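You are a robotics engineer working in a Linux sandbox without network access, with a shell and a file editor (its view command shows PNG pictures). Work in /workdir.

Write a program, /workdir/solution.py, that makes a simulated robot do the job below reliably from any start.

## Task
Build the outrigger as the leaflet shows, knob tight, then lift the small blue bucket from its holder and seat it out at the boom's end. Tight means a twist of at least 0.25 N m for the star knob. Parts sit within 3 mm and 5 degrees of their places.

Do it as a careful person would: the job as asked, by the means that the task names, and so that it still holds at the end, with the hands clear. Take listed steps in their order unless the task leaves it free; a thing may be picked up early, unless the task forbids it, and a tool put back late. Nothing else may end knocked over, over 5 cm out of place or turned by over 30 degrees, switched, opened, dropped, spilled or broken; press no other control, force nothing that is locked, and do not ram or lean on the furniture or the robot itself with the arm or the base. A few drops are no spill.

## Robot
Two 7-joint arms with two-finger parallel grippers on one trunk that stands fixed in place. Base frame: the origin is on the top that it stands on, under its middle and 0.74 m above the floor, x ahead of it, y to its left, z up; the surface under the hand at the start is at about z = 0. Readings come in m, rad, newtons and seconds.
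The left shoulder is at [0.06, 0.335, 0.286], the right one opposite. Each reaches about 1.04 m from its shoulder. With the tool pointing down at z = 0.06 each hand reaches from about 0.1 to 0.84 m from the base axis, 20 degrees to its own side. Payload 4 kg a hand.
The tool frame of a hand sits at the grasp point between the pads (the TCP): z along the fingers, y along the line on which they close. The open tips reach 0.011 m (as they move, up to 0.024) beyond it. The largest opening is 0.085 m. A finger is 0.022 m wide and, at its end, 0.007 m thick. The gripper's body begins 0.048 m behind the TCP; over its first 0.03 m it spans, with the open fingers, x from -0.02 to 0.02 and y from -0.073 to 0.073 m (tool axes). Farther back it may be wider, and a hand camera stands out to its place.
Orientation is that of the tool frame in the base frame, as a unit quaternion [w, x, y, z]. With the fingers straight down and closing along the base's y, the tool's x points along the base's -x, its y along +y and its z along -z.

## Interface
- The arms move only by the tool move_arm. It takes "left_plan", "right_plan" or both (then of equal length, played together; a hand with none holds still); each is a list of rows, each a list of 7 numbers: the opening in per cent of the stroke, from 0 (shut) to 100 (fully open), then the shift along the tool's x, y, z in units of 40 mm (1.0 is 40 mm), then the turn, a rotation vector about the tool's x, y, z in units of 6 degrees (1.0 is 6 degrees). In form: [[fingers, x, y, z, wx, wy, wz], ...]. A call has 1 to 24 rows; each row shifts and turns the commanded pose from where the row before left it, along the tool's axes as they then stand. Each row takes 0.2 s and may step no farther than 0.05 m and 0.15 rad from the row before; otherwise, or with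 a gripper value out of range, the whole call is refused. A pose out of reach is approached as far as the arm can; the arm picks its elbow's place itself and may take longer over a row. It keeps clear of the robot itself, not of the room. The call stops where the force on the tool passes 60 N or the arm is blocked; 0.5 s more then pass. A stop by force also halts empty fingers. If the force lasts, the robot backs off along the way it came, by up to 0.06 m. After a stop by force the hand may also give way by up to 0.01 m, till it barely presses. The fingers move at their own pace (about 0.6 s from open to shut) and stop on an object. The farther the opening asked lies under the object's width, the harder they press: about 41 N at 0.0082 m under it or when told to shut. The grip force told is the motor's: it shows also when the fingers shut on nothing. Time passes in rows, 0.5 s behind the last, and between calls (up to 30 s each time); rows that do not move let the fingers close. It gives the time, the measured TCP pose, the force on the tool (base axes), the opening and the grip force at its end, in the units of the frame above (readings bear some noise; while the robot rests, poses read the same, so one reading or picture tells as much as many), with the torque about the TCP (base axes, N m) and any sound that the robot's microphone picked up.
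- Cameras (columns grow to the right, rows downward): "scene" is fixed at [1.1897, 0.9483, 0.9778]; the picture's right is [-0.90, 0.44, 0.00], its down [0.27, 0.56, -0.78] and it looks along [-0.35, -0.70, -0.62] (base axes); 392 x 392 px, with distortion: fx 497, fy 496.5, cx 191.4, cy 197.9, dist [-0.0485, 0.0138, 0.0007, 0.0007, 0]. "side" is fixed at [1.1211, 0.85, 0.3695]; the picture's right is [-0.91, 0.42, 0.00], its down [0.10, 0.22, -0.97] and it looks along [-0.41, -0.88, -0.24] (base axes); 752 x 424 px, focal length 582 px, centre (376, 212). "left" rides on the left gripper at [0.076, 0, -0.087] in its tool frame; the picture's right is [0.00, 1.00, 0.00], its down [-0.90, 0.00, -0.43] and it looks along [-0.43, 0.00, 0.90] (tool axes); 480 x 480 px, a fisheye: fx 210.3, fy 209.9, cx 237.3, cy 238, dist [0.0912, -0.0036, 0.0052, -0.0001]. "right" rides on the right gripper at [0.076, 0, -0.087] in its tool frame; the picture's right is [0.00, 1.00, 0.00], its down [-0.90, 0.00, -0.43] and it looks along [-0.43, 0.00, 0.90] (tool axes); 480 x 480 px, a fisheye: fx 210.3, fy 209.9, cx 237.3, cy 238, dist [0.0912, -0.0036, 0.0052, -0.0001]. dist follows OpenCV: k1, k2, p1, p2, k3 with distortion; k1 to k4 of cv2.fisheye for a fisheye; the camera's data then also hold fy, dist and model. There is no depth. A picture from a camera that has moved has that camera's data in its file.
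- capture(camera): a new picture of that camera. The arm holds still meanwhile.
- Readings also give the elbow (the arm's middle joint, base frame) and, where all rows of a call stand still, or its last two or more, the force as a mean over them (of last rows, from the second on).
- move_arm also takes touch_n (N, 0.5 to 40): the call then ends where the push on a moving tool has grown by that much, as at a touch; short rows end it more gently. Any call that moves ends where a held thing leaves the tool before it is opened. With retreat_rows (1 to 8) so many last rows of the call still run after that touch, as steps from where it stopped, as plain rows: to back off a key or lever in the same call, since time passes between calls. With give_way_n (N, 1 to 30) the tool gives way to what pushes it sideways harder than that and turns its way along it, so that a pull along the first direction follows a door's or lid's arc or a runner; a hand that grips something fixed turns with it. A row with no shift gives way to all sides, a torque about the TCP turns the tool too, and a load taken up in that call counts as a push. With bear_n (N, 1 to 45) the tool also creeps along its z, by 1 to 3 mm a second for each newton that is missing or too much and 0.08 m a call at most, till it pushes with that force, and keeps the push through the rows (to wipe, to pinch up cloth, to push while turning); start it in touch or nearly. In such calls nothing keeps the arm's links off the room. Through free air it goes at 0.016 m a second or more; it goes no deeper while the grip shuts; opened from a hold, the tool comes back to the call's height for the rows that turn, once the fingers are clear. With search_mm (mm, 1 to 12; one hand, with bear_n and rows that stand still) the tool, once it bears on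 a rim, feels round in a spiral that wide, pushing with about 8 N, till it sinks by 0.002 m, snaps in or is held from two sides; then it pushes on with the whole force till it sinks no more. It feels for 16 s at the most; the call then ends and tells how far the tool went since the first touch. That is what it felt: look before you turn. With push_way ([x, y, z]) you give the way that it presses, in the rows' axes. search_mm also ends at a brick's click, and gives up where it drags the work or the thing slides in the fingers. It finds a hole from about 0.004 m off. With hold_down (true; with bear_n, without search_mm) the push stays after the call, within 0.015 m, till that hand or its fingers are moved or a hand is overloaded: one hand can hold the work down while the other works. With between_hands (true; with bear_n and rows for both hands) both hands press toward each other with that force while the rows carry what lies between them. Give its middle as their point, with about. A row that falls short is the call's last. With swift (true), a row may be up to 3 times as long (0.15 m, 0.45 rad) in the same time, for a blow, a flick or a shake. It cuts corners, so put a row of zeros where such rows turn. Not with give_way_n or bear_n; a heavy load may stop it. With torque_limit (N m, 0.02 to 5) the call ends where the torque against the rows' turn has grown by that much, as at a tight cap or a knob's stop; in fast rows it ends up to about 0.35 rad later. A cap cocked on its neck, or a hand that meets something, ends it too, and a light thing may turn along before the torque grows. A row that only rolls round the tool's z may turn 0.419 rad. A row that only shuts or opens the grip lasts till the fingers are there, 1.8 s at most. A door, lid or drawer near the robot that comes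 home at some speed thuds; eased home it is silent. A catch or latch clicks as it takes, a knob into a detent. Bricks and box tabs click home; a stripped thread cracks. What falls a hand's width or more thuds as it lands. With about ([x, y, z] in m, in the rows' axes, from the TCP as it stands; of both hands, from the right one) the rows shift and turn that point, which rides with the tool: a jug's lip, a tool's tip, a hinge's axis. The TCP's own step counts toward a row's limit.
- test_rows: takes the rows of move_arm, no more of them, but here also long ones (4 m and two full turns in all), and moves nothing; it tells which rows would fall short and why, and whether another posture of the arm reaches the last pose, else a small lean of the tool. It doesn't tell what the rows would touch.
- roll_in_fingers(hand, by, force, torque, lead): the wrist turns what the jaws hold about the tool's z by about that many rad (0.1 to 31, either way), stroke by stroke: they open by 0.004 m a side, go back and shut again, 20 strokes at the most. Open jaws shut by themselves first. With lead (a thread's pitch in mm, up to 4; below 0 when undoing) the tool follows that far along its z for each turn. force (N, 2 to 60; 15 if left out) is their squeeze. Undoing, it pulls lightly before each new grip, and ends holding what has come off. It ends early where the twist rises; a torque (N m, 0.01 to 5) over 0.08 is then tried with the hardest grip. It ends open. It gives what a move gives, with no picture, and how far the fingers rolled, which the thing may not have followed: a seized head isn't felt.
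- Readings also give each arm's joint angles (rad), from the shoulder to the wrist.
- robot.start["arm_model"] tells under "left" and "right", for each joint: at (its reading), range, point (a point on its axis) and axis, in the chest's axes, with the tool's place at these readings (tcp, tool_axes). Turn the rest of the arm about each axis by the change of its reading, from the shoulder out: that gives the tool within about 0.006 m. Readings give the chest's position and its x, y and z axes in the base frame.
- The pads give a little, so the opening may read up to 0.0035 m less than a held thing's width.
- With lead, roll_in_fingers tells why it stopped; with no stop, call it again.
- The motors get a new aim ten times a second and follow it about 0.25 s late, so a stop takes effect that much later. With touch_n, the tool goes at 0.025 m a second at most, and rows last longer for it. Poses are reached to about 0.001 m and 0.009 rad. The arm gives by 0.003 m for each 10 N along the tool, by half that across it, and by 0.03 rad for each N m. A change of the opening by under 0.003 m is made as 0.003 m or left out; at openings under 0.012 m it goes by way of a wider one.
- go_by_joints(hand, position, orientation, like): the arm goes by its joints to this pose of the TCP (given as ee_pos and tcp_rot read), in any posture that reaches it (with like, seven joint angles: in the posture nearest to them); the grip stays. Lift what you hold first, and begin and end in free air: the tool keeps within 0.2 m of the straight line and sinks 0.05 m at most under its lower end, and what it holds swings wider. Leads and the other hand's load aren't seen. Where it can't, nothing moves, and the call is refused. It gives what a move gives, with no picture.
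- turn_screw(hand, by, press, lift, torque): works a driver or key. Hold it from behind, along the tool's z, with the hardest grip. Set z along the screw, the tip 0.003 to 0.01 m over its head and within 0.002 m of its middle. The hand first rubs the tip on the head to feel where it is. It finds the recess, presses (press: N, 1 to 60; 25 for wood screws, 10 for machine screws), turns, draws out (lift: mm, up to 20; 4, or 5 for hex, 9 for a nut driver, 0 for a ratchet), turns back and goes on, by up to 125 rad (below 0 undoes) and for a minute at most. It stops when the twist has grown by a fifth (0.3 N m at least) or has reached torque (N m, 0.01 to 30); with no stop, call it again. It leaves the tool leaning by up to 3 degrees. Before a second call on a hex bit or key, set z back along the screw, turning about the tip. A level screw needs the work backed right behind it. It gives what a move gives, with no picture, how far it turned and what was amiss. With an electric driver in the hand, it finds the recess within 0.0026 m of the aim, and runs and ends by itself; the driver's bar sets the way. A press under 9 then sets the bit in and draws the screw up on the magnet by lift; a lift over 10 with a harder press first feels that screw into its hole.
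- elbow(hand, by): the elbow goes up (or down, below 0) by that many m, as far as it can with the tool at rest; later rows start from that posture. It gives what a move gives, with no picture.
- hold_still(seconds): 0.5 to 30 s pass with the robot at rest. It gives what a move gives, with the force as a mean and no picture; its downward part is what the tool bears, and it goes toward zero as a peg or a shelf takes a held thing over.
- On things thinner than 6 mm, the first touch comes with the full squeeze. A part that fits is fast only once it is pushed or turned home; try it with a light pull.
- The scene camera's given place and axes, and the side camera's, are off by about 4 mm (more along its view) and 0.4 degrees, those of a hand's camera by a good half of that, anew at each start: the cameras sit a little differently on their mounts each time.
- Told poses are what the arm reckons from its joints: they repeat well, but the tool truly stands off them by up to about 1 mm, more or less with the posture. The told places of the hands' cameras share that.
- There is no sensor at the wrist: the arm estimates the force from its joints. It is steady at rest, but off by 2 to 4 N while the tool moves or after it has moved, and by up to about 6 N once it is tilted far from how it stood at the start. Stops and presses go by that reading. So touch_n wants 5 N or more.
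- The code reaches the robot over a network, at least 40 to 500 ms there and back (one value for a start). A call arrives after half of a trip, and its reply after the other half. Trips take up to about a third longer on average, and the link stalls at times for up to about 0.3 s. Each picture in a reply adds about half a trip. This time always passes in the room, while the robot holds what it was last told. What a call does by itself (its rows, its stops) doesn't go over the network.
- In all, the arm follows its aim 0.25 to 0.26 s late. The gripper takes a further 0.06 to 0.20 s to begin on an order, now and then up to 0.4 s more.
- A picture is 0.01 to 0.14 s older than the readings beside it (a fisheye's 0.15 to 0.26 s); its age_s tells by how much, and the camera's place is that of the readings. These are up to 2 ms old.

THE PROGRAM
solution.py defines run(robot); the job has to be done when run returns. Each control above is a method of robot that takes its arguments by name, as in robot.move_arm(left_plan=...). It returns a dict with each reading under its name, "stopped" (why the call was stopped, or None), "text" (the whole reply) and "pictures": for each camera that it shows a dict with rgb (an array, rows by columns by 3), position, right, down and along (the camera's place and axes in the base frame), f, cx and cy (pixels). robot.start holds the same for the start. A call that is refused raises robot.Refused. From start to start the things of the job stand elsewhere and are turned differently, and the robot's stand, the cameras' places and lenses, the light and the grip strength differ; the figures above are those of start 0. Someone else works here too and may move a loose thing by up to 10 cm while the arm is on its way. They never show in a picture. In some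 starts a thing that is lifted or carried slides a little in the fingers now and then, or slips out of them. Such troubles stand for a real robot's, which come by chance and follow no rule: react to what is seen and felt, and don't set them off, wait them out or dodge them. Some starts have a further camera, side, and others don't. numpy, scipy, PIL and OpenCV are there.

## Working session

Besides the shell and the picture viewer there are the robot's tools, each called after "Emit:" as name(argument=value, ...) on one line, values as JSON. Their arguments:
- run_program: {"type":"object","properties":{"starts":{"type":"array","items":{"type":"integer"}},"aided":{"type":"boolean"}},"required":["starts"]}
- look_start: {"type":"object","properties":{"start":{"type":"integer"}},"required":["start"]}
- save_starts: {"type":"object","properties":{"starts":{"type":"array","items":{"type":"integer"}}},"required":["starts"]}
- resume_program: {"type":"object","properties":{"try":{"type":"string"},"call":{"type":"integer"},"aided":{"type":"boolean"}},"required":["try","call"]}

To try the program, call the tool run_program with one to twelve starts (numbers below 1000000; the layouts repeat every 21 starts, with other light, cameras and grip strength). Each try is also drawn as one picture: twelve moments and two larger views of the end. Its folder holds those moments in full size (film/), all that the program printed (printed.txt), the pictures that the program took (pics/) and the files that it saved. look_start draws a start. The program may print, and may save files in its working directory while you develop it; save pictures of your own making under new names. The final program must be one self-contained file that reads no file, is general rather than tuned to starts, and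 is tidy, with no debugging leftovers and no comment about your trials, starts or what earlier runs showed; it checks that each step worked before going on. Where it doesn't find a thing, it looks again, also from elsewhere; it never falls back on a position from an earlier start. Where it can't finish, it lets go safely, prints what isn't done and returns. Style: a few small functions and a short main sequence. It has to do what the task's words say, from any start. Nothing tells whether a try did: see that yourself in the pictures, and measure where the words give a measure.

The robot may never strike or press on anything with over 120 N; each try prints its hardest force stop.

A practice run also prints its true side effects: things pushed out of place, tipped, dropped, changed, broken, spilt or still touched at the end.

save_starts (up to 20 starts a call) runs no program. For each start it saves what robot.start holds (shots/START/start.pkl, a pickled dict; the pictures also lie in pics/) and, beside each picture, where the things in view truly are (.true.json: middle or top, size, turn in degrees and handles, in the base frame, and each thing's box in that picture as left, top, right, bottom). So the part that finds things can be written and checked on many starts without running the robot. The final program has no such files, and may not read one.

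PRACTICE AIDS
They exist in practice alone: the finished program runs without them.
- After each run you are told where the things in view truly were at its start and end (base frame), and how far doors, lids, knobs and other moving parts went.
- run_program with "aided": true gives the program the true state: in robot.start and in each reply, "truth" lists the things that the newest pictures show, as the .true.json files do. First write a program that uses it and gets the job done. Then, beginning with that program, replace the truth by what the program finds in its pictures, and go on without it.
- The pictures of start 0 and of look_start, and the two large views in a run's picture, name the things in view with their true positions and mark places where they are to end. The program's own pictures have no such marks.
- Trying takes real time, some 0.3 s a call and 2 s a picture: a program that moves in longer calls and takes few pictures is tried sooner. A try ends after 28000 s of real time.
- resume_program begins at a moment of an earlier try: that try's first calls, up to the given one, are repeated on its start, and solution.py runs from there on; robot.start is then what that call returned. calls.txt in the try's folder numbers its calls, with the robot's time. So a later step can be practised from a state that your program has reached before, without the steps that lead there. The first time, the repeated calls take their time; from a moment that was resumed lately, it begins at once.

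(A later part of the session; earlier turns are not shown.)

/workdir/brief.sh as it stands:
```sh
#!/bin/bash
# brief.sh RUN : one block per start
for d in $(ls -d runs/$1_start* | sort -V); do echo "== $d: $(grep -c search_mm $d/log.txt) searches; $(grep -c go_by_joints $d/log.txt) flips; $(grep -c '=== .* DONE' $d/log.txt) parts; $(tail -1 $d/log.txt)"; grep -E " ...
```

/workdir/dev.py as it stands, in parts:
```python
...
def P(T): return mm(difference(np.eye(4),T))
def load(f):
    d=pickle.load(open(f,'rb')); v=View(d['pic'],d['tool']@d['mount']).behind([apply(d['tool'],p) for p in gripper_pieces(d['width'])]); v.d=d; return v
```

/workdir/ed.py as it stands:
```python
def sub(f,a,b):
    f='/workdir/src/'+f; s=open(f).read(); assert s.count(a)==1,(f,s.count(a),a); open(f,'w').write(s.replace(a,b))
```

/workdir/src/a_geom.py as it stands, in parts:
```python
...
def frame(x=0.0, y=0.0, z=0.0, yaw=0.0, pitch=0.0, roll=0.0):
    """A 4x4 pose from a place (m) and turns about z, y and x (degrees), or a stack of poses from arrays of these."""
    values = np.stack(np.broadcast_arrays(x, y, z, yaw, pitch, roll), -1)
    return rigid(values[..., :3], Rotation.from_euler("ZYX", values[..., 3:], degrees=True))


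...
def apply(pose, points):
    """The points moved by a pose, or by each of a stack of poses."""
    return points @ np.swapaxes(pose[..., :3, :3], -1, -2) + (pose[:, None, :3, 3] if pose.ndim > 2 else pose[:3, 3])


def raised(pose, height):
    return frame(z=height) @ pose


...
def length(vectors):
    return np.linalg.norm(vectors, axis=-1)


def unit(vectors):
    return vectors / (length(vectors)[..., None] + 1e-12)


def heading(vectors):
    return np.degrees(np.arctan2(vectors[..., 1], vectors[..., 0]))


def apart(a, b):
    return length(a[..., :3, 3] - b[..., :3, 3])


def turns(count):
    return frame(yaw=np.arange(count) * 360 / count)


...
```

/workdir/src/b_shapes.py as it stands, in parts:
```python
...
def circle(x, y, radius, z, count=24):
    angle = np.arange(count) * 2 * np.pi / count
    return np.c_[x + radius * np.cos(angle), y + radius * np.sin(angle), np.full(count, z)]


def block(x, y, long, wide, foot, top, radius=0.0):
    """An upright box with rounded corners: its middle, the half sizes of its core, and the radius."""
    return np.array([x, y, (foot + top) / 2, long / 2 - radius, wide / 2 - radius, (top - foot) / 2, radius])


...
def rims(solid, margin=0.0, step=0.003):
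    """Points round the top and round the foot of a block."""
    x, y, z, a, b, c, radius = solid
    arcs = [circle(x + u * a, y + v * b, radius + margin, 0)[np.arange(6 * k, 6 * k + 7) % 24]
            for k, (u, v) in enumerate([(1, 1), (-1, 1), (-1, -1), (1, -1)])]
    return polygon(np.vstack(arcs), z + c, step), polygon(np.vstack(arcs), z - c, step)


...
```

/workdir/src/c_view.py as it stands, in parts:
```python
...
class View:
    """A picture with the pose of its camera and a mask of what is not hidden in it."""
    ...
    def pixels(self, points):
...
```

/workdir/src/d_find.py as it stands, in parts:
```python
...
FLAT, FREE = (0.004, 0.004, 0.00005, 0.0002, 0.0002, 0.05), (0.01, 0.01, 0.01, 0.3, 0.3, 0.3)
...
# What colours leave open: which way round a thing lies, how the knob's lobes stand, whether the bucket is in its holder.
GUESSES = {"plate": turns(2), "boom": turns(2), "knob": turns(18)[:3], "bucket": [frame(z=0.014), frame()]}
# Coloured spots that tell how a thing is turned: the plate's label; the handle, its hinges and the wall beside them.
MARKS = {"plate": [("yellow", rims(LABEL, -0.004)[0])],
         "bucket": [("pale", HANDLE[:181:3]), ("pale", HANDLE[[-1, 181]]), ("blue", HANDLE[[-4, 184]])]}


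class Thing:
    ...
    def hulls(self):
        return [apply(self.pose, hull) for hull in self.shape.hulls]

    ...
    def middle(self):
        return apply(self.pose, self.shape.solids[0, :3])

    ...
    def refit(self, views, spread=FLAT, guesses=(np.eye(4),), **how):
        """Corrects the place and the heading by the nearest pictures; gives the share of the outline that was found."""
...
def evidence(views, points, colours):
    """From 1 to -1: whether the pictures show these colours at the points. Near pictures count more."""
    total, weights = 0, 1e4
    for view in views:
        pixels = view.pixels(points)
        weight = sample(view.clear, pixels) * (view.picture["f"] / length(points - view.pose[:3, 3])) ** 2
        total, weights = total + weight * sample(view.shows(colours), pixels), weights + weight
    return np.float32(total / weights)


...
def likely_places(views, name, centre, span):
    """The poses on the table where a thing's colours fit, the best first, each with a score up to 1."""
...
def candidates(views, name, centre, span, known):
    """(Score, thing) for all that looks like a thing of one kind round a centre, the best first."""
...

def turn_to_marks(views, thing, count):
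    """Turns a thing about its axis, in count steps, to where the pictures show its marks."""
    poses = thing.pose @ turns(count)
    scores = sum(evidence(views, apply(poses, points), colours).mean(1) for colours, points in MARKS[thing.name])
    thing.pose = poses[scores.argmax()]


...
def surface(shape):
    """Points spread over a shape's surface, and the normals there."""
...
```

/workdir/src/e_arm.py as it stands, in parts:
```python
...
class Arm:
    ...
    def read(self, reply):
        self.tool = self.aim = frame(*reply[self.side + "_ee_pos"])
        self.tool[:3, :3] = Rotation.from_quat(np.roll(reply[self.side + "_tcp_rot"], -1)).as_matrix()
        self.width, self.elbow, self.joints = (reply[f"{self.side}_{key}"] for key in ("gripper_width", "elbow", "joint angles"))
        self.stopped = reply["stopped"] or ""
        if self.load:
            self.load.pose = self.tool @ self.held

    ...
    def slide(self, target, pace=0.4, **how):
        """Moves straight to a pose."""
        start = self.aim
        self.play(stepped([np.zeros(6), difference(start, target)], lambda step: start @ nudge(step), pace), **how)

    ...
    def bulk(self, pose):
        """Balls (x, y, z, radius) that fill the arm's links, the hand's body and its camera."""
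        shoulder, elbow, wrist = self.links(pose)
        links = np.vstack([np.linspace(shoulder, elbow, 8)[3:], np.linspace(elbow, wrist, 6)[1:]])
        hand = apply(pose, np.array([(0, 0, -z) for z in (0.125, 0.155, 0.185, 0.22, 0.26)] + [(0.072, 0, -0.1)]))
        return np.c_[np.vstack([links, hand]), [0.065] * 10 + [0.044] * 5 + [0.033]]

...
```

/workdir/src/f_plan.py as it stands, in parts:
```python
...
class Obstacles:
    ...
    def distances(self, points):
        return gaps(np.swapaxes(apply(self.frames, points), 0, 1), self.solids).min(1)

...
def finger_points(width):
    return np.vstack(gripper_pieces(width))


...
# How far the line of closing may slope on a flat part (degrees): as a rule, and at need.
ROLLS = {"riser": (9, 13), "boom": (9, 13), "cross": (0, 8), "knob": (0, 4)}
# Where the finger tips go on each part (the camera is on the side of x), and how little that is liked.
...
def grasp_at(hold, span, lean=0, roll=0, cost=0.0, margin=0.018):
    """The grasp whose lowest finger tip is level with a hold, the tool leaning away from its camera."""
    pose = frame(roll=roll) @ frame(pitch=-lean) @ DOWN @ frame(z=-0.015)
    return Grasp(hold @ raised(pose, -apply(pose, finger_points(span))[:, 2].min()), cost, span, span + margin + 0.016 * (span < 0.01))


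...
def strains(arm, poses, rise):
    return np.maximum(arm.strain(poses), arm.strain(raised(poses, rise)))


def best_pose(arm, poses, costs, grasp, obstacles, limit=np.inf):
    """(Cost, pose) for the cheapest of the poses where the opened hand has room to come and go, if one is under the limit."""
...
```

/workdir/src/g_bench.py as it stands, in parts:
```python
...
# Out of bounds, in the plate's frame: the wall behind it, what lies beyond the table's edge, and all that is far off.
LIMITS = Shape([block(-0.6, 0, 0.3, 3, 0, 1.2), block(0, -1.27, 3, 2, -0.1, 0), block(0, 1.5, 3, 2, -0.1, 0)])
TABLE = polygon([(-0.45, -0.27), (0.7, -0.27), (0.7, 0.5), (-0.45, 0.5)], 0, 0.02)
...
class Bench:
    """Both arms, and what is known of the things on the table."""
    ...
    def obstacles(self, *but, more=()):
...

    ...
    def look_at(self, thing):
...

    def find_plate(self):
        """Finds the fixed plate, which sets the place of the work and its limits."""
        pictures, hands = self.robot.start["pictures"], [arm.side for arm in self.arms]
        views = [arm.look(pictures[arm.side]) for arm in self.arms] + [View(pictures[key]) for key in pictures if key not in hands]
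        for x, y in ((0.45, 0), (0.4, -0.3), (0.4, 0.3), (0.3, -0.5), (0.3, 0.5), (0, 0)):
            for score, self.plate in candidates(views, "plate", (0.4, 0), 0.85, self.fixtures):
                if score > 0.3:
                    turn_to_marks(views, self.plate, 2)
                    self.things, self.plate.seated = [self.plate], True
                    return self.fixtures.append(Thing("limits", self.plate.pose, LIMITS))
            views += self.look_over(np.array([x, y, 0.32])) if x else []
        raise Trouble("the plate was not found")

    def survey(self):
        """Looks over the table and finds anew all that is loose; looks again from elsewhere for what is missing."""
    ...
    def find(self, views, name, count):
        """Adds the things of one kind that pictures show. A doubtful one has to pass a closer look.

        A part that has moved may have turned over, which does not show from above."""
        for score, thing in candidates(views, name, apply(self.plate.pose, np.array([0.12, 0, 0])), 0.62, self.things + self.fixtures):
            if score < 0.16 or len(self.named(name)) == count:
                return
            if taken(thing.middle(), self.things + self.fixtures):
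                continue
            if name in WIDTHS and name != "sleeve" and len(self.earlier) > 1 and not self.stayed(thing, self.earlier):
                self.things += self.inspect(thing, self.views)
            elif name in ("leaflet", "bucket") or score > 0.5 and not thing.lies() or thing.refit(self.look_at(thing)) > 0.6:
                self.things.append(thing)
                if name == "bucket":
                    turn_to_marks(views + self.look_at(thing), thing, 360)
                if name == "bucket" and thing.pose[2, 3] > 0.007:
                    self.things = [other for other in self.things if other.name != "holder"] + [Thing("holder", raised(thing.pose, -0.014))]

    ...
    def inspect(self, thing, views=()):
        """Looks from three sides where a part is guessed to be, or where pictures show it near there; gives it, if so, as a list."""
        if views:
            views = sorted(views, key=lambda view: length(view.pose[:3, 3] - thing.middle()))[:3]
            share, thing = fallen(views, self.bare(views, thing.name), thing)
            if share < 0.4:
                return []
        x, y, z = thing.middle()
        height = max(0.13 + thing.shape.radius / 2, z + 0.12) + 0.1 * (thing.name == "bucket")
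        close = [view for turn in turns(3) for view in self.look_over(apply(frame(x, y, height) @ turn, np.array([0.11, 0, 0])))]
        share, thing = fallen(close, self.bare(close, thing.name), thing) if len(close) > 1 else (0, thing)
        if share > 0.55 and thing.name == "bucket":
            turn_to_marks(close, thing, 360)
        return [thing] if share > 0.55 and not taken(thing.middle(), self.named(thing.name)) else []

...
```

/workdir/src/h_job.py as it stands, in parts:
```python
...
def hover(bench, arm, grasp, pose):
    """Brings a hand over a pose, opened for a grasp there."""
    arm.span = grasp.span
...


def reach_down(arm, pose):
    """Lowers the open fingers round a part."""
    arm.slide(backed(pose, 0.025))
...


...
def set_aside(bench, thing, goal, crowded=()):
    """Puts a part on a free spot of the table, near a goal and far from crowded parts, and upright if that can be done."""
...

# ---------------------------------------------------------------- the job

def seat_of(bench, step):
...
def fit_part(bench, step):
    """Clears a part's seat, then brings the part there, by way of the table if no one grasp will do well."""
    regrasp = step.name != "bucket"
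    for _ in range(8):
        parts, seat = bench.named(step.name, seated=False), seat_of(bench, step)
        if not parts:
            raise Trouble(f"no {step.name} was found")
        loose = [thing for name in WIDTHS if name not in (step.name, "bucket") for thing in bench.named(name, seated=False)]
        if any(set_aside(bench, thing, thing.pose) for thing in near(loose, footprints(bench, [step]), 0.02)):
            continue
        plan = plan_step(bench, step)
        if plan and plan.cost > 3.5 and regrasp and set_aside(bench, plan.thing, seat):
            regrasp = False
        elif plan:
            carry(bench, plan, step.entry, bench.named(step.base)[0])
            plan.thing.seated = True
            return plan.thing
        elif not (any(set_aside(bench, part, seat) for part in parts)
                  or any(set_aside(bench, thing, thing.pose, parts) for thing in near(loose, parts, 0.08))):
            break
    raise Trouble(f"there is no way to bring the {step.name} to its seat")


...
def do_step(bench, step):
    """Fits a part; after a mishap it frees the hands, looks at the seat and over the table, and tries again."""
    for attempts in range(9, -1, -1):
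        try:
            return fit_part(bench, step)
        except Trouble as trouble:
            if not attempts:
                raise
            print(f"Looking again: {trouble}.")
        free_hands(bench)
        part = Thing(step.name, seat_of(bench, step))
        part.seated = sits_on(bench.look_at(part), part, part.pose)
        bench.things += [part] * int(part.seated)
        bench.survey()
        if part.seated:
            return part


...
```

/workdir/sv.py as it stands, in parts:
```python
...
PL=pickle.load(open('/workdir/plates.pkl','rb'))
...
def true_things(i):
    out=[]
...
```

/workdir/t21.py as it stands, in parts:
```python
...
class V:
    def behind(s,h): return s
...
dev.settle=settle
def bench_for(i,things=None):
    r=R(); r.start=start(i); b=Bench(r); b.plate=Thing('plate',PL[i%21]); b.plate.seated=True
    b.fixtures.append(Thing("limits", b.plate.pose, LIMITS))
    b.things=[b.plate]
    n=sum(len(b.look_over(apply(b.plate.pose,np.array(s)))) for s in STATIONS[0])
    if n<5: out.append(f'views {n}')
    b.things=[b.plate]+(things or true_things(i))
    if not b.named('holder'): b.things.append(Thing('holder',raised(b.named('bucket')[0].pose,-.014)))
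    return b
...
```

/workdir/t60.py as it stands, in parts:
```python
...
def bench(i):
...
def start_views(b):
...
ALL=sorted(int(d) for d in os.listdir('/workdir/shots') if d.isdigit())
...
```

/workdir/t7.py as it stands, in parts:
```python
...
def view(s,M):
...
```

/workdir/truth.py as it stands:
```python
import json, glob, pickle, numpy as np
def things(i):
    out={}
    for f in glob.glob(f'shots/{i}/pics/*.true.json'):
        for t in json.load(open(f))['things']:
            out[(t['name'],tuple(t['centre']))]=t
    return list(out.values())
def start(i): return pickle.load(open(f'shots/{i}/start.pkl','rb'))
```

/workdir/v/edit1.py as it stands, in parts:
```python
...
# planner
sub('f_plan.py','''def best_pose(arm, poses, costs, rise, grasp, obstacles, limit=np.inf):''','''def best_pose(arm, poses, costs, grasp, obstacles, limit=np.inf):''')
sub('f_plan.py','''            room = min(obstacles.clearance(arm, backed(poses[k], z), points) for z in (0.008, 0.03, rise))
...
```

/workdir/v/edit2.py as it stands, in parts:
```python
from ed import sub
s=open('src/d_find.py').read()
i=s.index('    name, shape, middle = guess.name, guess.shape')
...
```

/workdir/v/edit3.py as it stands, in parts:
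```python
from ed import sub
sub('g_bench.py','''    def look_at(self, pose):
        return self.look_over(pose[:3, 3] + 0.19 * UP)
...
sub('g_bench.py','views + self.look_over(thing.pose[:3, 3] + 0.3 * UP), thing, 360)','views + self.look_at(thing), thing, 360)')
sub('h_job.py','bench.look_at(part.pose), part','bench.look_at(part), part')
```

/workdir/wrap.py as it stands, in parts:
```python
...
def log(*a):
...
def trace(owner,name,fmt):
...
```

```bash
cd /workdir && cat > v/edit4.py <<'EOF'
from ed import sub
sub('g_bench.py','''            for score, self.plate in candidates(views, "plate", (0.4, 0), 0.85, self.fixtures):
                if score > 0.3:
                    turn_to_marks(views, self.plate, 2)
                    self.things, self.plate.seated = [self.plate], True
                    return self.fixtures.append(Thing("limits", self.plate.pose, LIMITS))
''','''            share, self.plate = plate_in(views)
            if share > 0.75:
                self.things, self.plate.seated = [self.plate], True
                return self.fixtures.append(Thing("limits", self.plate.pose, LIMITS))
''')
sub('d_find.py','''def turn_to_marks(views, thing, count):
    """Turns a thing about its axis, in count steps, to where the pictures show its marks."""
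    poses = thing.pose @ turns(count)
    scores = sum(evidence(views, apply(poses, points), colours).mean(1) for colours, points in MARKS[thing.name])
    thing.pose = poses[scores.argmax()]
''','''def plate_in(views):
    """(Share of the outline found, plate) by its three best pictures, each fitted alone: the fixed cameras are some way off."""
    found = [(0.0, None)]
    for (pose, _), turn in itertools.product(itertools.islice(likely_places(views, "plate", (0.4, 0), 0.85), 8), turns(2)):
        fits = [(*fit([view], SHAPES["plate"], pose @ turn, FLAT), view) for view in views]
        fits = sorted(fits, key=lambda found: found[1])[-3:]
        nearest = min(fits, key=lambda found: apart(found[2].pose, pose))
        found.append((np.mean([share for _, share, _ in fits]), Thing("plate", nearest[0])))
    return max(found, key=lambda pair: pair[0])


def turn_to_handle(views, bucket):
    """Turns the bucket about its axis to where the pictures show its handle."""
    poses = bucket.pose @ turns(360)
    bucket.pose = poses[sum(evidence(views, apply(poses, points), colours).mean(1) for colours, points in MARKS).argmax()]
''')
sub('d_find.py','''# Coloured spots that tell how a thing is turned: the plate's label; the handle, its hinges and the wall beside them.
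MARKS = {"plate": [("yellow", rims(LABEL, -0.004)[0])],
         "bucket": [("pale", HANDLE[:181:3]), ("pale", HANDLE[[-1, 181]]), ("blue", HANDLE[[-4, 184]])]}
''','''# Coloured spots that tell how the bucket is turned: the handle, its hinges and the wall beside them.
MARKS = [("pale", HANDLE[:181:3]), ("pale", HANDLE[[-1, 181]]), ("blue", HANDLE[[-4, 184]])]
''')
sub('d_find.py','''GUESSES = {"plate": turns(2), "boom"''','''GUESSES = {"boom"''')
sub('g_bench.py','turn_to_marks(views + self.look_at(thing), thing, 360)','turn_to_handle(views + self.look_at(thing), thing)')
sub('g_bench.py','turn_to_marks(close, thing, 360)','turn_to_handle(close, thing)')
EOF
python3 v/edit4.py; cat > t61.py <<'EOF'
from t60 import *
rows=[]
for i in ALL[int(sys.argv[1])::2]:
    b=bench(i); V4=start_views(b); r=[i]
    for V in (V4,V4[:3]):
        s,t=plate_in(V); d=P(inv(PL[i%21])@t.pose); r+=[s,length(d[:2]),abs(d[5])]
    # with the plate hidden: what do ghosts reach?
    H=[v.behind(Thing('plate',PL[i%21]).hulls()) for v in V4]; r.append(plate_in(H)[0])
    for a in b.arms:
        B=a.bulk(a.tool); pts=apply(a.tool,finger_points(STROKE)); L=inv(PL[i%21])
        r.append(min((apply(L,B[:,:3])[:,0]-B[:,3]).min(),apply(L,pts)[:,0].min()))
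    rows.append(r)
np.save(f'v/pl{sys.argv[1]}.npy',np.array(rows,float))
EOF
(python3 t61.py 0 & python3 t61.py 1; wait); python3 - <<'EOF'
import numpy as np
np.set_printoptions(precision=3,suppress=True,linewidth=200)
R=np.vstack([np.load(f'/workdir/v/pl{k}.npy') for k in (0,1)])
print(np.percentile(R[:,1:],[0,2,10,50,90,98,100],axis=0))
print(R[np.argsort(R[:,-2:].min(1))[:8]][:,[0,-2,-1]]); print(R[np.argsort(-R[:,7])[:4]][:,[0,7]])
EOF
```

```text
[[ 0.886  0.148  0.001  0.786  0.148  0.     0.135 -0.304 -0.464]
 [ 0.907  0.366  0.004  0.871  0.366  0.001  0.182 -0.273 -0.36 ]
 [ 0.922  0.778  0.018  0.903  0.679  0.018  0.221  0.136 -0.279]
 [ 0.956  1.8    0.12   0.943  1.601  0.119  0.418  0.226 -0.163]
 [ 0.973  3.247  0.358  0.969  3.16   0.335  0.591  0.325  0.03 ]
 [ 0.979  5.375  0.498  0.979  4.322  0.478  0.769  0.486  0.043]
 [ 0.991  6.673  0.58   0.992  5.391  0.542  0.822  0.494  0.056]]
[[1011.       0.494   -0.464]
 [2061.       0.225   -0.464]
 [2063.       0.148   -0.36 ]
 [  15.      -0.278   -0.342]
 [2042.       0.153   -0.32 ]
 [2021.       0.135   -0.319]
 [   5.       0.139   -0.317]
 [  26.       0.157   -0.31 ]]
[[  39.       0.822]
 [2068.       0.773]
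 [   0.       0.77 ]
 [  24.       0.726]]
```

```bash
cd /workdir && ./brief.sh 033 4 | grep -v 1028 | cut -c1-140; grep -E "bucket" runs/033_start1020/log.txt | grep -v "^survey" | cut -c1-200; grep -o "bucket \[[^]]*\]" runs/033_start1020/log.txt; grep -h "search_mm" -B4 runs/033_*/log.txt | grep -E "search_mm|^hold|^refit" | cut -c1-215
```

```text
== runs/033_start1008: 0 searches; 0 flips; 9 parts; END calls 209 t 651 wall 793
fit_part TROUBLE the boom is not where it was
fallen[8] boom 3 1.00 [ 1 -186 6] tilt 0 slopes [-0 -0] up TRUE tilt 0 err [-1 1 -1]
fallen[9] boom 3 1.03 [ 1 -187 6] tilt 0 slopes [ 0 -0] up TRUE tilt 0 err [ 0 0 -1]
== runs/033_start1010: 2 searches; 0 flips; 8 parts; END calls 245 t 773 wall 835
fit_part TROUBLE the right arm fell short
== runs/033_start1011: 0 searches; 0 flips; 0 parts; END calls 165 t 610 wall 852
fit_part TROUBLE there is no clear way for the right arm
fit_part TROUBLE there is no clear way for the right arm
fallen[3] boom 3 1.05 [ -51 -201 6] tilt 0 slopes [0 0] up TRUE tilt 0 err [-0 -1 -1]
fallen[4] boom 3 1.05 [ -52 -201 6] tilt 0 slopes [-0 -0] up TRUE tilt 0 err [ 0 -1 -1]
== runs/033_start1012: 1 searches; 0 flips; 9 parts; END calls 190 t 636 wall 716
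== runs/033_start1013: 0 searches; 0 flips; 9 parts; END calls 189 t 630 wall 695
== runs/033_start1015: 0 searches; 1 flips; 0 parts; END calls 2 t 9 wall 143
== runs/033_start1017: 0 searches; 0 flips; 9 parts; END calls 219 t 688 wall 765
== runs/033_start1018: 0 searches; 0 flips; 9 parts; END calls 225 t 749 wall 828
fit_part TROUBLE the riser is not where it was
fallen[3] riser 3 0.83 [ 11 -130 16] tilt 0 slopes [ 0 -0] up TRUE tilt 0 err [-1 1 -0]
fallen[4] riser 3 1.00 [ 12 -130 16] tilt 0 slopes [-0 -0] up TRUE tilt 0 err [-1 1 -0]
== runs/033_start1020: 2 searches; 0 flips; 9 parts; END calls 290 t 902 wall 971
fit_part TROUBLE the boom is not in the fingers
fallen[12] boom 3 1.04 [ -1 -132 6] tilt 0 slopes [0 0] up TRUE tilt 0 err [ 0 -1 -1]
fallen[13] boom 3 1.04 [ -0 -132 6] tilt 0 slopes [-0 0] up TRUE tilt 0 err [ 0 -0 -1]
fit_part TROUBLE the held thing left the tool
== runs/033_start1026: 0 searches; 0 flips; 9 parts; END calls 223 t 715 wall 784
== runs/033_start1027: 1 searches; 0 flips; 9 parts; END calls 187 t 636 wall 722
set_aside TROUBLE the fingers missed the boom
fit_part TROUBLE the fingers missed the boom
fallen[10] boom 3 0.97 [ 56 -222 6] tilt 0 slopes [ 0 -0] up TRUE tilt 0 err [-1 1 -1]
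fallen[11] boom 3 1.05 [ 56 -222 6] tilt 0 slopes [ 0 -0] up TRUE tilt 0 err [-0 1 -1]
plan_step bucket right cost 0.2 pick [ -5.21   0.52   0.15 -50.66  -0.     8.5 ] place [ 54.22   0.38   0.2  -99.19  -0.     8.5 ] [0.0s]
refit[52] bucket share 0.90 moved [-0.9  1.2 -0.  -0.  -0.  -0.4] at [-282.5   43.3   14.1   -0.    -0.   -11.3] ERR [-0.3  0.9  0. ]
hold[53] bucket moved [ 0.3  2.5 -3.8  0.6 -0.9 -1.4] w 9.9 ERR [ 0.2  0.3 -0.9]
hold[54] bucket moved [-0.5  0.6  0.1  0.   0.1 -0.2] w 9.9 ERR [-0.3  0.2 -0.6]
refit[56] bucket share 0.93 moved [-0.5  0.4  0.  -0.  -0.   0.5] at [203.7   2.2  70.   -0.   -0.    0.7] ERR [-0.6  1.2 -0.1]
fit_part === bucket DONE [203.7   2.2  70.   -0.   -0.    0.7] [43.0s]
bucket [-282, 42, 14, -6]
bucket [-282, 42, 14, -11]
bucket [-282, 42, 14, -11]
hold[21] knob moved [-0.2 -0.7 -0.1 -1.4  0.5  0. ] w 39.3 ERR [ 0.1 -0.2 -0.5]
refit[22] plate share 0.81 moved [ 0.  -0.7 -0.  -0.   0.  -0. ] at [ 0.  -0.7 -0.  -0.   0.  -0. ]
  #108 t266 move_arm {'right_plan': 4, 'bear_n': 8, 'search_mm': 4, 'push_way': [-0.02, 0.0, 1.0]} p[ 545.1 -113.3   89.3] F[-8.9 11.5  9.1] w38.8  ['the right tool went since the first touch: [0.0001, -0.0002, -0.0
hold[26] cross moved [-0.1 -0.  -0.1 -0.1  0.  -0. ] w 24.0 ERR [ 0.3 -0.3 -0.3]
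refit[27] boom share 0.76 moved [-1.2 -0.5  0.   0.   0.   0.2] at [68.2  0.2 44.   0.   0.   0. ] ERR [-1.3 -0.6  0.4]
  #160 t600 move_arm {'right_plan': 4, 'bear_n': 8, 'search_mm': 4, 'push_way': [-0.01, 0.01, 1.0]} p[336.3  31.1  82. ] F[-0.8 -0.9  0.9] w24.0 stopped in row 4 (right hand): it sank and bears again, or is held fro
hold[13] knob moved [-0.5 -0.1 -0.2 -0.1  0.9  0. ] w 39.2 ERR [ 0.6  1.3 -0.8]
refit[14] plate share 0.81 moved [ 0.3 -0.5 -0.  -0.   0.  -0.1] at [ 0.3 -0.5 -0.  -0.   0.  -0.1]
  #76 t194 move_arm {'right_plan': 4, 'bear_n': 8, 'search_mm': 4, 'push_way': [-0.02, 0.0, 1.0]} p[ 543.7 -113.7   90.1] F[ 0.  -0.4  0.5] w39.2 stopped in row 4 (right hand): it sank and bears again, or is held fr
hold[21] knob moved [-0.5  0.1 -0.3  0.3  1.  -0. ] w 38.5 ERR [ 0.5 -0.6  1.9]
refit[22] plate share 0.85 moved [ 0.4 -0.3 -0.   0.  -0.  -0. ] at [ 0.4 -0.3 -0.   0.  -0.  -0. ]
  #137 t363 move_arm {'right_plan': 4, 'bear_n': 8, 'search_mm': 4, 'push_way': [-0.19, -0.0, 0.98]} p[ 545.7 -112.1   93.8] F[-0.9 -1.9 -0.1] w38.5 stopped in row 4 (right hand): it sank and bears again, or is held
hold[26] cross moved [-0.1 -0.  -0.  -0.  -0.   0. ] w 23.9 ERR [ 0.1  0.2 -0.6]
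refit[27] boom share 0.72 moved [-1.1  0.7  0.  -0.   0.   0.4] at [68.4  1.4 44.  -0.  -0.   0.3] ERR [-0.9  0.9  0.4]
  #166 t616 move_arm {'right_plan': 4, 'bear_n': 8, 'search_mm': 4, 'push_way': [0.0, 0.0, 1.0]} p[334.9  29.9  82.9] F[ 0.6  0.4 -1. ] w23.9 stopped in row 4 (right hand): it sank and bears again, or is held from t
hold[3] riser moved [ 0.   0.1  0.1  0.2 -0.   0. ] w 36.0 ERR [ 1.1  0.2 -0.7]
refit[4] plate share 0.00 moved [ 0.  0.  0.  0. -0.  0.] at [ 0.  0.  0.  0. -0.  0.]
  #33 t97 move_arm {'left_plan': 4, 'bear_n': 8, 'search_mm': 4, 'push_way': [-0.01, 0.01, 1.0]} p[442.2 -82.1  42.3] F[-1.2  1.7 -0.5] w36.0 stopped in row 4 (left hand): it sank and bears again, or is held from tw
hold[5] riser moved [-0.1  0.2 -0.   0.5 -0.1  0. ] w 35.9 ERR [ 0.3 -0.4 -1.2]
refit[6] plate share 0.00 moved [ 0.  0.  0.  0. -0. -0.] at [ 0.  0.  0.  0. -0. -0.]
  #32 t94 move_arm {'right_plan': 4, 'bear_n': 8, 'search_mm': 4, 'push_way': [-0.01, -0.0, 1.0]} p[ 604.4 -219.5   41.8] F[1.3 1.6 4.6] w35.9  ['the right tool went since the first touch: [-0.0009, -0.0012, -0.0005
```

```bash
cd /workdir && python3 - <<'EOF'
from sv import *
import re
for f in sorted(glob.glob('runs/0[23]*/log.txt')):
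    S=int(f.split('start')[1].split('/')[0])
    if int(f[5:8])<28: continue
    tr=[t for t in true_things(S%21) if t.name=='bucket'] or [t for t in true_things(S%21+21) if t.name=='bucket']
    y=P(inv(PL[S%21])@tr[0].pose)[5]
    ys=[int(m.group(1)) for m in re.finditer(r'bucket \[-?\d+, -?\d+, 14, (-?\d+)\]',open(f).read())]
    print(f[5:8],S,S%21,[round(a-y) for a in ys][:7],end='; ')
EOF
```

```text
028 10 10 [-1, -1, -1, -1, -1, -1, -1]; 028 11 11 [0]; 028 12 12 [-1, -4]; 028 13 13 [172]; 028 14 14 [-2, -1]; 028 9 9 [0]; 029 10 10 [-2, -1]; 029 13 13 [173]; 029 15 15 [0, -1, -1, -1]; 029 16 16 [-2, -3]; 029 17 17 [-1, -2, -1, 0, -1]; 029 18 18 [-1, -1]; 030 126 0 [-1, 0, -1]; 030 130 4 [0, 0, 0, 1, -1]; 030 131 5 [1, 0, 0, 1, 0, 0]; 030 137 11 [-1, -2]; 030 145 19 [-2, -1]; 030 147 0 [-1, -1, -1]; 030 151 4 [-1, -1]; 030 152 5 [0, 1, -4, -3, -3, -5]; 030 158 11 [0, -1, -1, 0, -1]; 030 166 19 [-1, 0, -1, 0, -1, -1]; 030 172 4 [0, -1, 0, -1]; 030 187 19 [-1, -1, -1, 0, -2, -1]; 031 130 4 [0, 0, 0]; 031 137 11 [0, 0, -1, 0, -1]; 031 145 19 [-2, -1, -1, -1, -1, 0]; 031 147 0 [-1, -2, -1]; 031 166 19 [-1, -1, -1, -1, 0]; 031 172 4 [-1, 0, 0, 0, -1, -1]; 032 170 2 [-1, -1, -1, 0, -1, 0, -1]; 032 175 7 [0, -1, -1]; 032 181 13 [176, -1, -2, -1, -1, 0]; 032 190 1 [-1, -2, -1, -1, -1, -1]; 032 196 7 [0, -1, -1, -1, -1]; 032 203 14 [0, -1, -1, -1, -1]; 032 211 1 [-1, -1, -2, -1]; 032 217 7 [0, 0, -1, 0, -1, 0, -1]; 032 224 14 [0, -1, -1, -1, -1, -1, -1]; 032 233 2 [-1, -1]; 032 238 7 [0]; 032 246 15 [0]; 033 1008 0 [-1, 0]; 033 1010 2 [-1, 0]; 033 1011 3 []; 033 1012 4 [0]; 033 1013 5 [1]; 033 1015 7 []; 033 1017 9 [0]; 033 1018 10 [0, -1]; 033 1020 12 [0, -5, -5]; 033 1026 18 [0]; 033 1027 19 [-2]; 033 1028 20 [-1, -1, -1, -1, -1, -1, -1]; 
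```

```bash
cd /workdir && cat > t62.py <<'EOF'
from sv import *
def mk(p,T,c):
    v=View(p,T); v.clear=np.float32(c); return v
def truth(S):
    return ([t for t in true_things(S%21) if t.name=='bucket'] or [t for t in true_things(S%21+21) if t.name=='bucket'])[0]
if __name__=='__main__':
  ims=[]
  for run,k in (('029_start13',1),('033_start1020',2),('030_start152',3)):
    S=int(run.split('start')[1]); _,_,V=pickle.load(open(f'runs/{run}/survey{k:02d}.pkl','rb')); V=[mk(*x) for x in V]; t=truth(S); row=[]
    V=sorted(V,key=lambda v:apart(v.pose,t.pose))[:3]
    for v in V:
        im=cv2.resize(v.picture['rgb'][...,::-1],None,fx=3,fy=3,interpolation=cv2.INTER_CUBIC)
        for (c,pts),col in zip(MARKS,((0,255,0),(0,0,255),(0,255,255))):
            for p in v.pixels(apply(t.pose,pts)): cv2.circle(im,tuple(((p+.5)*3).astype(int).tolist()),1,col,-1)
        c=v.pixels(apply(t.pose,np.array([0,0,.1])))*3; row.append(cv2.getRectSubPix(im,(480,400),tuple(c.tolist())))
    ims.append(np.hstack(row))
  cv2.imwrite('v/a.png',np.vstack(ims))
EOF
python3 t62.py
```

```text
(no output)
```

View /workdir/v/a.png

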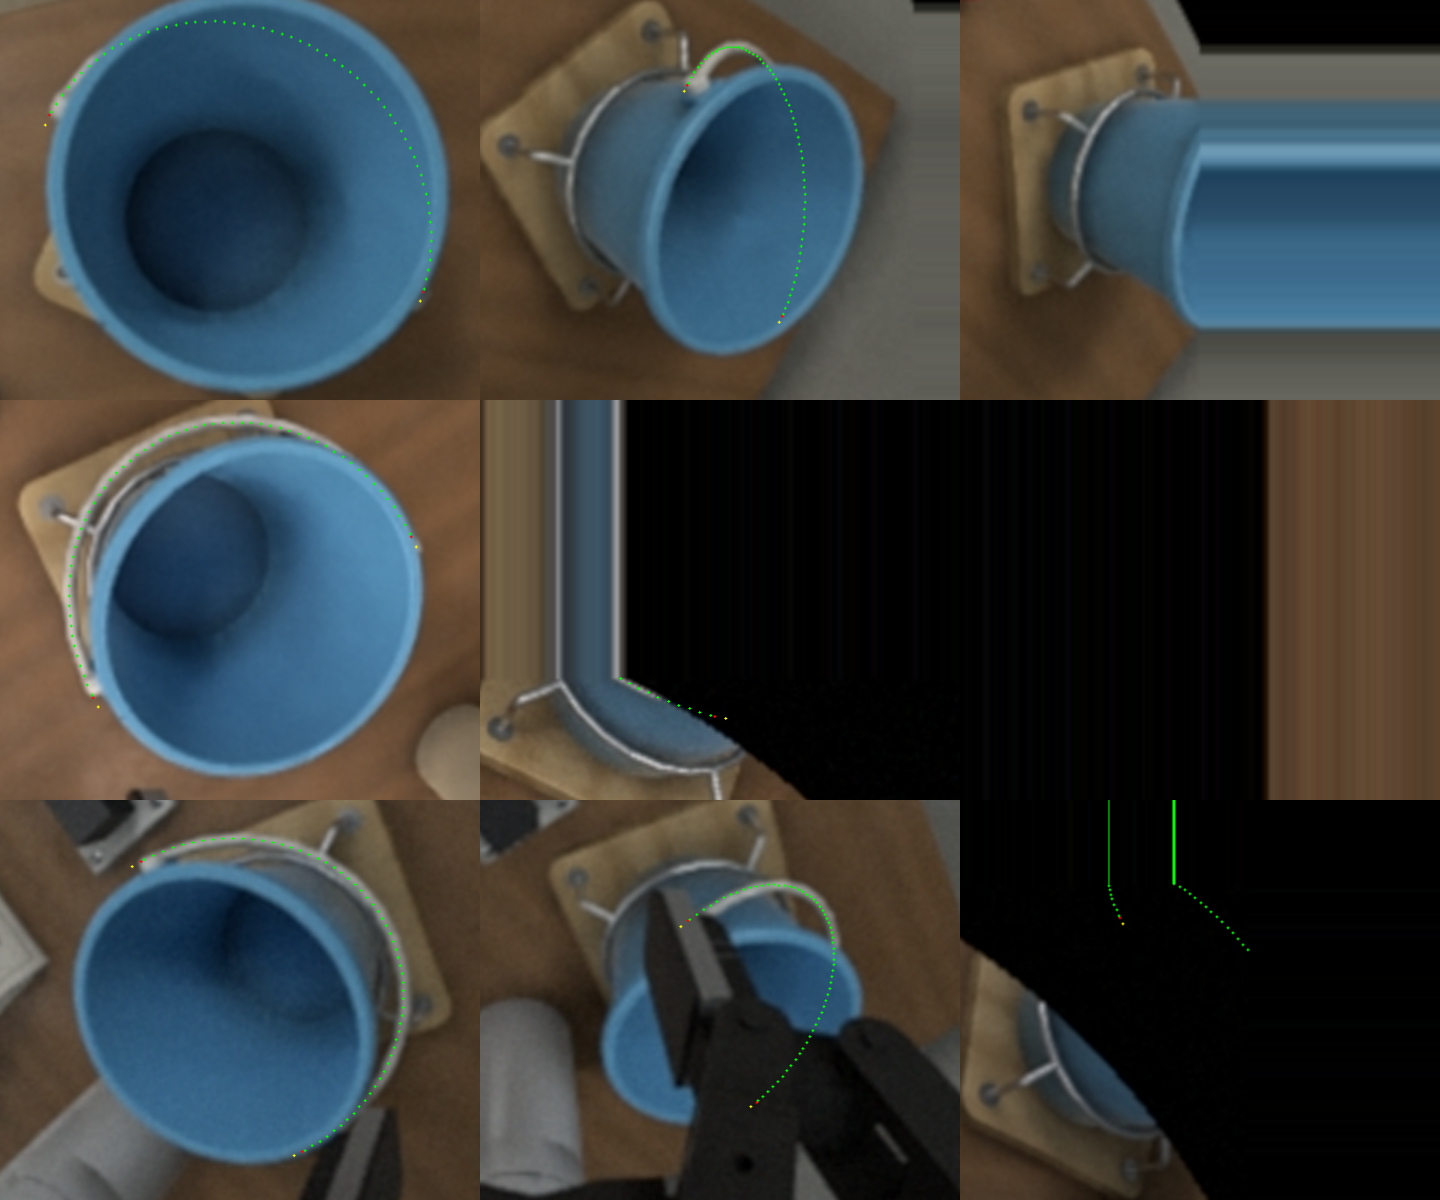

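```bash
cd /workdir && cat > t63.py <<'EOF'
from t62 import *
fs=[f for f in sorted(glob.glob('runs/0[23]*/survey0[1-3].pkl')) if int(f[5:8])>=28][int(sys.argv[1])::2]
out=[]
for f in fs:
    S=int(f.split('start')[1].split('/')[0]); _,_,V=pickle.load(open(f,'rb')); V=[mk(*x) for x in V]; t=truth(S)
    if not V: continue
    b=Thing('bucket',t.pose)
    if b.refit(V)<.7: continue
    b.pose=frame(*b.pose[:3,3])@frame(yaw=heading(t.pose[:3,0])); poses=b.pose@turns(360); r=[S]
    M=[v.behind([apply(b.pose,circle(0,0,0.079,0.135))]) for v in V]
    E=lambda W,pts,c='pale':evidence(W,apply(poses,pts),c).mean(1)
    old=sum(E(V,p,c) for c,p in MARKS)
    arc=E(M,HANDLE[:181:2]); ends=E(M,HANDLE[[0,1,2,178,179,180]]); past=E(M,HANDLE[[-4,-3,-2,182,183,184]]); other=E(M,HANDLE[186:355:2])
    ends2=E(M,HANDLE[[0,1,2,3,4,176,177,178,179,180]]); past2=E(M,HANDLE[[-6,-5,-4,-3,-2,182,183,184,185,186]])
    arcV=E(V,HANDLE[:181:2])
    for sc in (old,arc,arc+(ends-past)/3,arc+(ends2-past2)/3,arc-other,arc-other+(ends2-past2)/3,2*arc+ends2-past2): r.append((sc.argmax()+180)%360-180)
    out.append(r)
np.save(f'v/pl{sys.argv[1]}.npy',np.array(out))
EOF
(python3 t63.py 0 & python3 t63.py 1; wait); python3 - <<'EOF'
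import numpy as np
np.set_printoptions(precision=1,suppress=True,linewidth=200)
R=np.vstack([np.load(f'/workdir/v/pl{k}.npy') for k in (0,1)]); print(len(R))
print(np.percentile(R[:,1:],[0,3,10,50,90,97,100],axis=0)); print((abs(R[:,1:])>3).sum(0),(abs(R[:,1:])>20).sum(0)); print(R[(abs(R[:,3:])>3).any(1)][:25])
EOF
```

```text
126
[[ -7.   -8.  -16.  -16.   -6.  -17.  -16. ]
 [ -4.2  -5.   -7.8  -7.8  -4.   -6.2  -7.8]
 [ -1.   -1.    0.   -1.   -2.   -1.   -1. ]
 [ -1.    1.    1.    1.    0.    1.    1. ]
 [  0.    3.5   2.    8.    4.    8.    8. ]
 [ 43.8   6.    9.2  10.2   8.2  12.   10.2]
 [176.    9.   13.   14.   12.   14.   14. ]]
[ 9 21 18 27 19 27 29] [4 0 0 0 0 0 0]
[[  13  172   -8  -16  -16   -3   -8  -16]
 [  14   -1    2    0    0    1   13    0]
 [  13  173   -6   -7   -7   -3   -6   -7]
 [  18   -1    0    1    0   -5    0    0]
 [ 126    0    5   12   12    5   12   12]
 [ 130   -5    3    6    6    3    6    6]
 [ 147   -1    5    8    8    7    8    8]
 [ 147   -1    3    1   10    3   10   10]
 [ 151   -1    1    1    6    1    6    6]
 [ 172   -1    1    1    1    1    1    8]
 [ 130    0    4    1    7    4    7    7]
 [ 147    0    7    9    9    7    9    9]
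 [ 147   -1    4    1    8    8   10    9]
 [ 181  172   -5  -10  -16   -3  -17  -16]
 [ 190   -1   -4    0   -1   -4    0   -1]
 [ 203   -1    2    1   14   12   14   14]
 [ 203    0    5   12   12    9   12   13]
 [ 211   -1    0    0    0    4    1    0]
 [ 224   -1    1    1    1    1   11    1]
 [1012   -1    2    0    8    3    8    8]
 [  15   -1    1   -7   -7   -1   -7   -7]
 [ 126   -1    6    8    8    8    8    8]
 [ 126   -1    9   10   10    9   10   10]
 [ 130   -1    3    1    7    3    7    7]
 [ 145   -1    0   -6    0    0   -2   -5]]
```

```bash
cd /workdir && python3 - <<'EOF'
s=open('t63.py').read()
a=s.index("    for sc in (old,arc"); b=s.index("    out.append(r)")
s=s[:a]+'''    hinge=E(V,HANDLE[[-1,181]]); blue=E(V,HANDLE[[-4,184]],'blue'); pastV=E(V,HANDLE[[-4,184]]); endV=E(V,HANDLE[[0,1,179,180]])
    for sc in (old,old+arc,old+2*arc,2*arc+hinge+blue,2*arc+hinge-pastV,2*arc+endV-pastV,2*arc+arcV+endV-pastV,3*arc+arcV+(endV+hinge)/2+(blue-pastV)/2): r.append((sc.argmax()+180)%360-180)
'''+s[b:]
open('t63.py','w').write(s)
EOF
(python3 t63.py 0 & python3 t63.py 1; wait); python3 - <<'EOF'
import numpy as np
np.set_printoptions(precision=1,suppress=True,linewidth=200)
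R=np.vstack([np.load(f'/workdir/v/pl{k}.npy') for k in (0,1)]); print(len(R))
print(np.percentile(R[:,1:],[0,3,10,50,90,97,100],axis=0)); print((abs(R[:,1:])>3).sum(0),(abs(R[:,1:])>20).sum(0))
EOF
```

```text
126
[[ -7.   -7.   -7.   -7.  -18.  -16.  -16.   -6. ]
 [ -4.2  -3.2  -3.2  -5.   -3.5  -3.2  -3.2  -2. ]
 [ -1.   -1.   -1.   -1.5  -2.   -1.   -1.   -1. ]
 [ -1.   -1.   -1.   -1.   -1.    0.    0.    0. ]
 [  0.    0.    0.    0.    0.    1.    1.    0. ]
 [ 43.8   1.    1.    1.    2.    8.2   8.2   1. ]
 [176.    1.    1.    1.   11.   13.   11.    1. ]]
[ 9  4  4  7  8 12 12  3] [4 0 0 0 0 0 0 0]
```

```bash
cd /workdir && cat > v/edit5.py <<'EOF'
from ed import sub
sub('d_find.py','''    """Turns the bucket about its axis to where the pictures show its handle."""
    poses = bucket.pose @ turns(360)
    bucket.pose = poses[sum(evidence(views, apply(poses, points), colours).mean(1) for colours, points in MARKS).argmax()]
''','''    """Turns the bucket about its axis to where the pictures show its handle; what shows beside its mouth counts twice."""
    poses, beside = bucket.pose @ turns(360), [view.behind([apply(bucket.pose, circle(0, 0, 0.079, 0.135))]) for view in views]
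    scores = sum(evidence(views, apply(poses, points), colours).mean(1) for colours, points in MARKS)
    bucket.pose = poses[np.argmax(scores + evidence(beside, apply(poses, HANDLE[:181]), "pale").mean(1))]
''')
sub('d_find.py','''    total, weights = 0, 1e4
''','''    total, weights = 0 * points[..., 0], 1e4
''')
sub('g_bench.py','block(-0.6, 0, 0.3, 3, 0, 1.2)','block(-0.67, 0, 0.3, 3, 0, 1.2)')
sub('f_plan.py','''ROLLS = {"riser": (9, 13), "boom": (9, 13),''','''ROLLS = {"riser": (9, 17), "boom": (9, 9),''')
sub('h_job.py','''# ---------------------------------------------------------------- the job
''','''def rake_in(bench, bar):
    """Draws a bar that lies across the arms' reach nearer, with two open finger tips behind it; tells whether it could."""
    arm, across = min(bench.arms, key=lambda arm: length(arm.shoulder - bar.middle())), unit(np.cross(UP, bar.pose[:3, 0]))
    inward, others = across * np.sign(across @ (arm.shoulder - bar.middle())), bench.obstacles(bar)
    pulls = list(itertools.takewhile(lambda pull: others.distances(apply(bar.pose, surface(bar.shape)[0]) + pull * inward).min() > 0.01,
                                     (0.02, 0.03, 0.04, 0.05, 0.06)))
    behind = frame(*bar.middle()[:2], 0.002, heading(-inward))
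    rakes = [grasp_at(behind @ frame(0.03 + lean / 2400, y), STROKE, lean, margin=0) for y in (0, -0.025, 0.025) for lean in (15, 25, 35)]
    poses = np.array([rake.pose for rake in rakes])
    _, pose = best_pose(arm, poses, strains(arm, poses, 0.02), rakes[0], bench.obstacles())
    if pose is None or not pulls:
        return False
    hover(bench, arm, rakes[0], pose)
    reach_down(arm, pose)
    arm.slide(frame(*(pulls[-1] + 0.005) * inward) @ pose, touch_n=12)
    arm.slide(raised(frame(*-0.004 * inward) @ arm.aim, 0.05))
    bench.survey()
    return True


# ---------------------------------------------------------------- the job
''')
sub('h_job.py','''        elif not (any(set_aside(bench, part, seat) for part in parts)
''','''        elif not (any(set_aside(bench, part, seat) for part in parts) or step.name in ("riser", "boom") and rake_in(bench, parts[0])
''')
sub('h_job.py','''        except Trouble as trouble:
            if not attempts:''','''        except (Trouble, bench.robot.Refused) as trouble:
            if not attempts:''')
EOF
python3 v/edit5.py; cat >> wrap.py <<'EOF'
trace(dev,'rake_in',lambda r,b,t:f'{t.name} {r}')
_wo=Bench.way_out
def wo(b,arm):
    r=_wo(b,arm)
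    if r.any(): log('WAYOUT',arm.load.name,(r*1000).round())
    return r
Bench.way_out=wo
EOF
python3 - <<'EOF'
s=open('/workdir/t21.py').read()
s=s.replace("def bench_for(","""_rake=dev.rake_in
def rake(b,t):
    P0=[]; _sl=Arm.slide
    def sl(a,target,*x,**k): P0.append(target); _sl(a,target,*x,**k)
    Arm.slide=sl; Bench.survey=lambda b:None
    try: r=_rake(b,t)
    finally: Arm.slide=_sl
    if r:
        d=(P0[2]-P0[1])[:3,3]; t.pose=frame(*d*(1-.005/length(d)))@t.pose; gap=Obstacles([t]).distances(apply(P0[2],finger_points(STROKE))).min()
        out.append(f'RAKE {length(d)*1000:.0f} t{np.degrees(np.arccos(-P0[1][2,2])):.0f} gap{gap*1000:.1f}')
    else: out.append('norake')
    return r
dev.rake_in=rake
def bench_for(""",1)
s=s.replace("b.plate=Thing('plate',PL[i%21])","b.plate=Thing('plate',PL[i%21])").replace("(things or true_things(i))","(things or true_things(i if i<42 else i%21))")
open('/workdir/t21.py','w').write(s)
EOF
python3 t21.py 20 1011 2061 3 | cut -c1-250
```

```text
20 rise:r c0.1 | RAKE 25 t35 gap3.5 | boom>TABLE:r c5.0 r9 | boom:l c0.8 t10 | settle:r c0.4 t0 r0 | knob:r c0.3 t10 | slee>TABLE:l c0.0 | cros:l c0.0 | slee:l c0.3 t10 | slee:l c0.3 t10 | slee:l c0.0 | slee:l c0.6 | buck:r c0.4 (8s, 1706 rows)
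1011 rise:r c0.1 | boom>TABLE:r c6.3 t12 r7 | boom:r c0.5 | settle:r c0.4 t0 r0 | knob:r c0.6 t10 | slee>TABLE:l c0.0 | cros:l c0.0 | slee:l c0.0 | slee:l c0.0 | slee:l c0.3 t10 | slee:r c0.3 t10 | buck:r c0.4 (5s, 1653 rows)
2061 rise:r c0.1 | boom>TABLE:r c6.3 t12 r7 | boom:r c0.5 | settle:r c0.4 t0 r0 | knob:r c0.6 t10 | slee>TABLE:l c0.0 | cros:l c0.0 | slee:l c0.0 | slee:l c0.0 | slee:l c0.3 t10 | slee:r c0.3 t10 | buck:r c0.4 (5s, 1646 rows)
3 rise:r c0.1 | boom>TABLE:r c6.3 t12 r7 | boom:r c0.5 | settle:r c0.4 t0 r0 | knob:r c0.6 t10 | slee>TABLE:l c0.0 | cros:l c0.0 | slee:l c0.0 | slee:l c0.0 | slee:l c0.3 t10 | slee:r c0.3 t10 | buck:r c0.4 (6s, 1664 rows)
```

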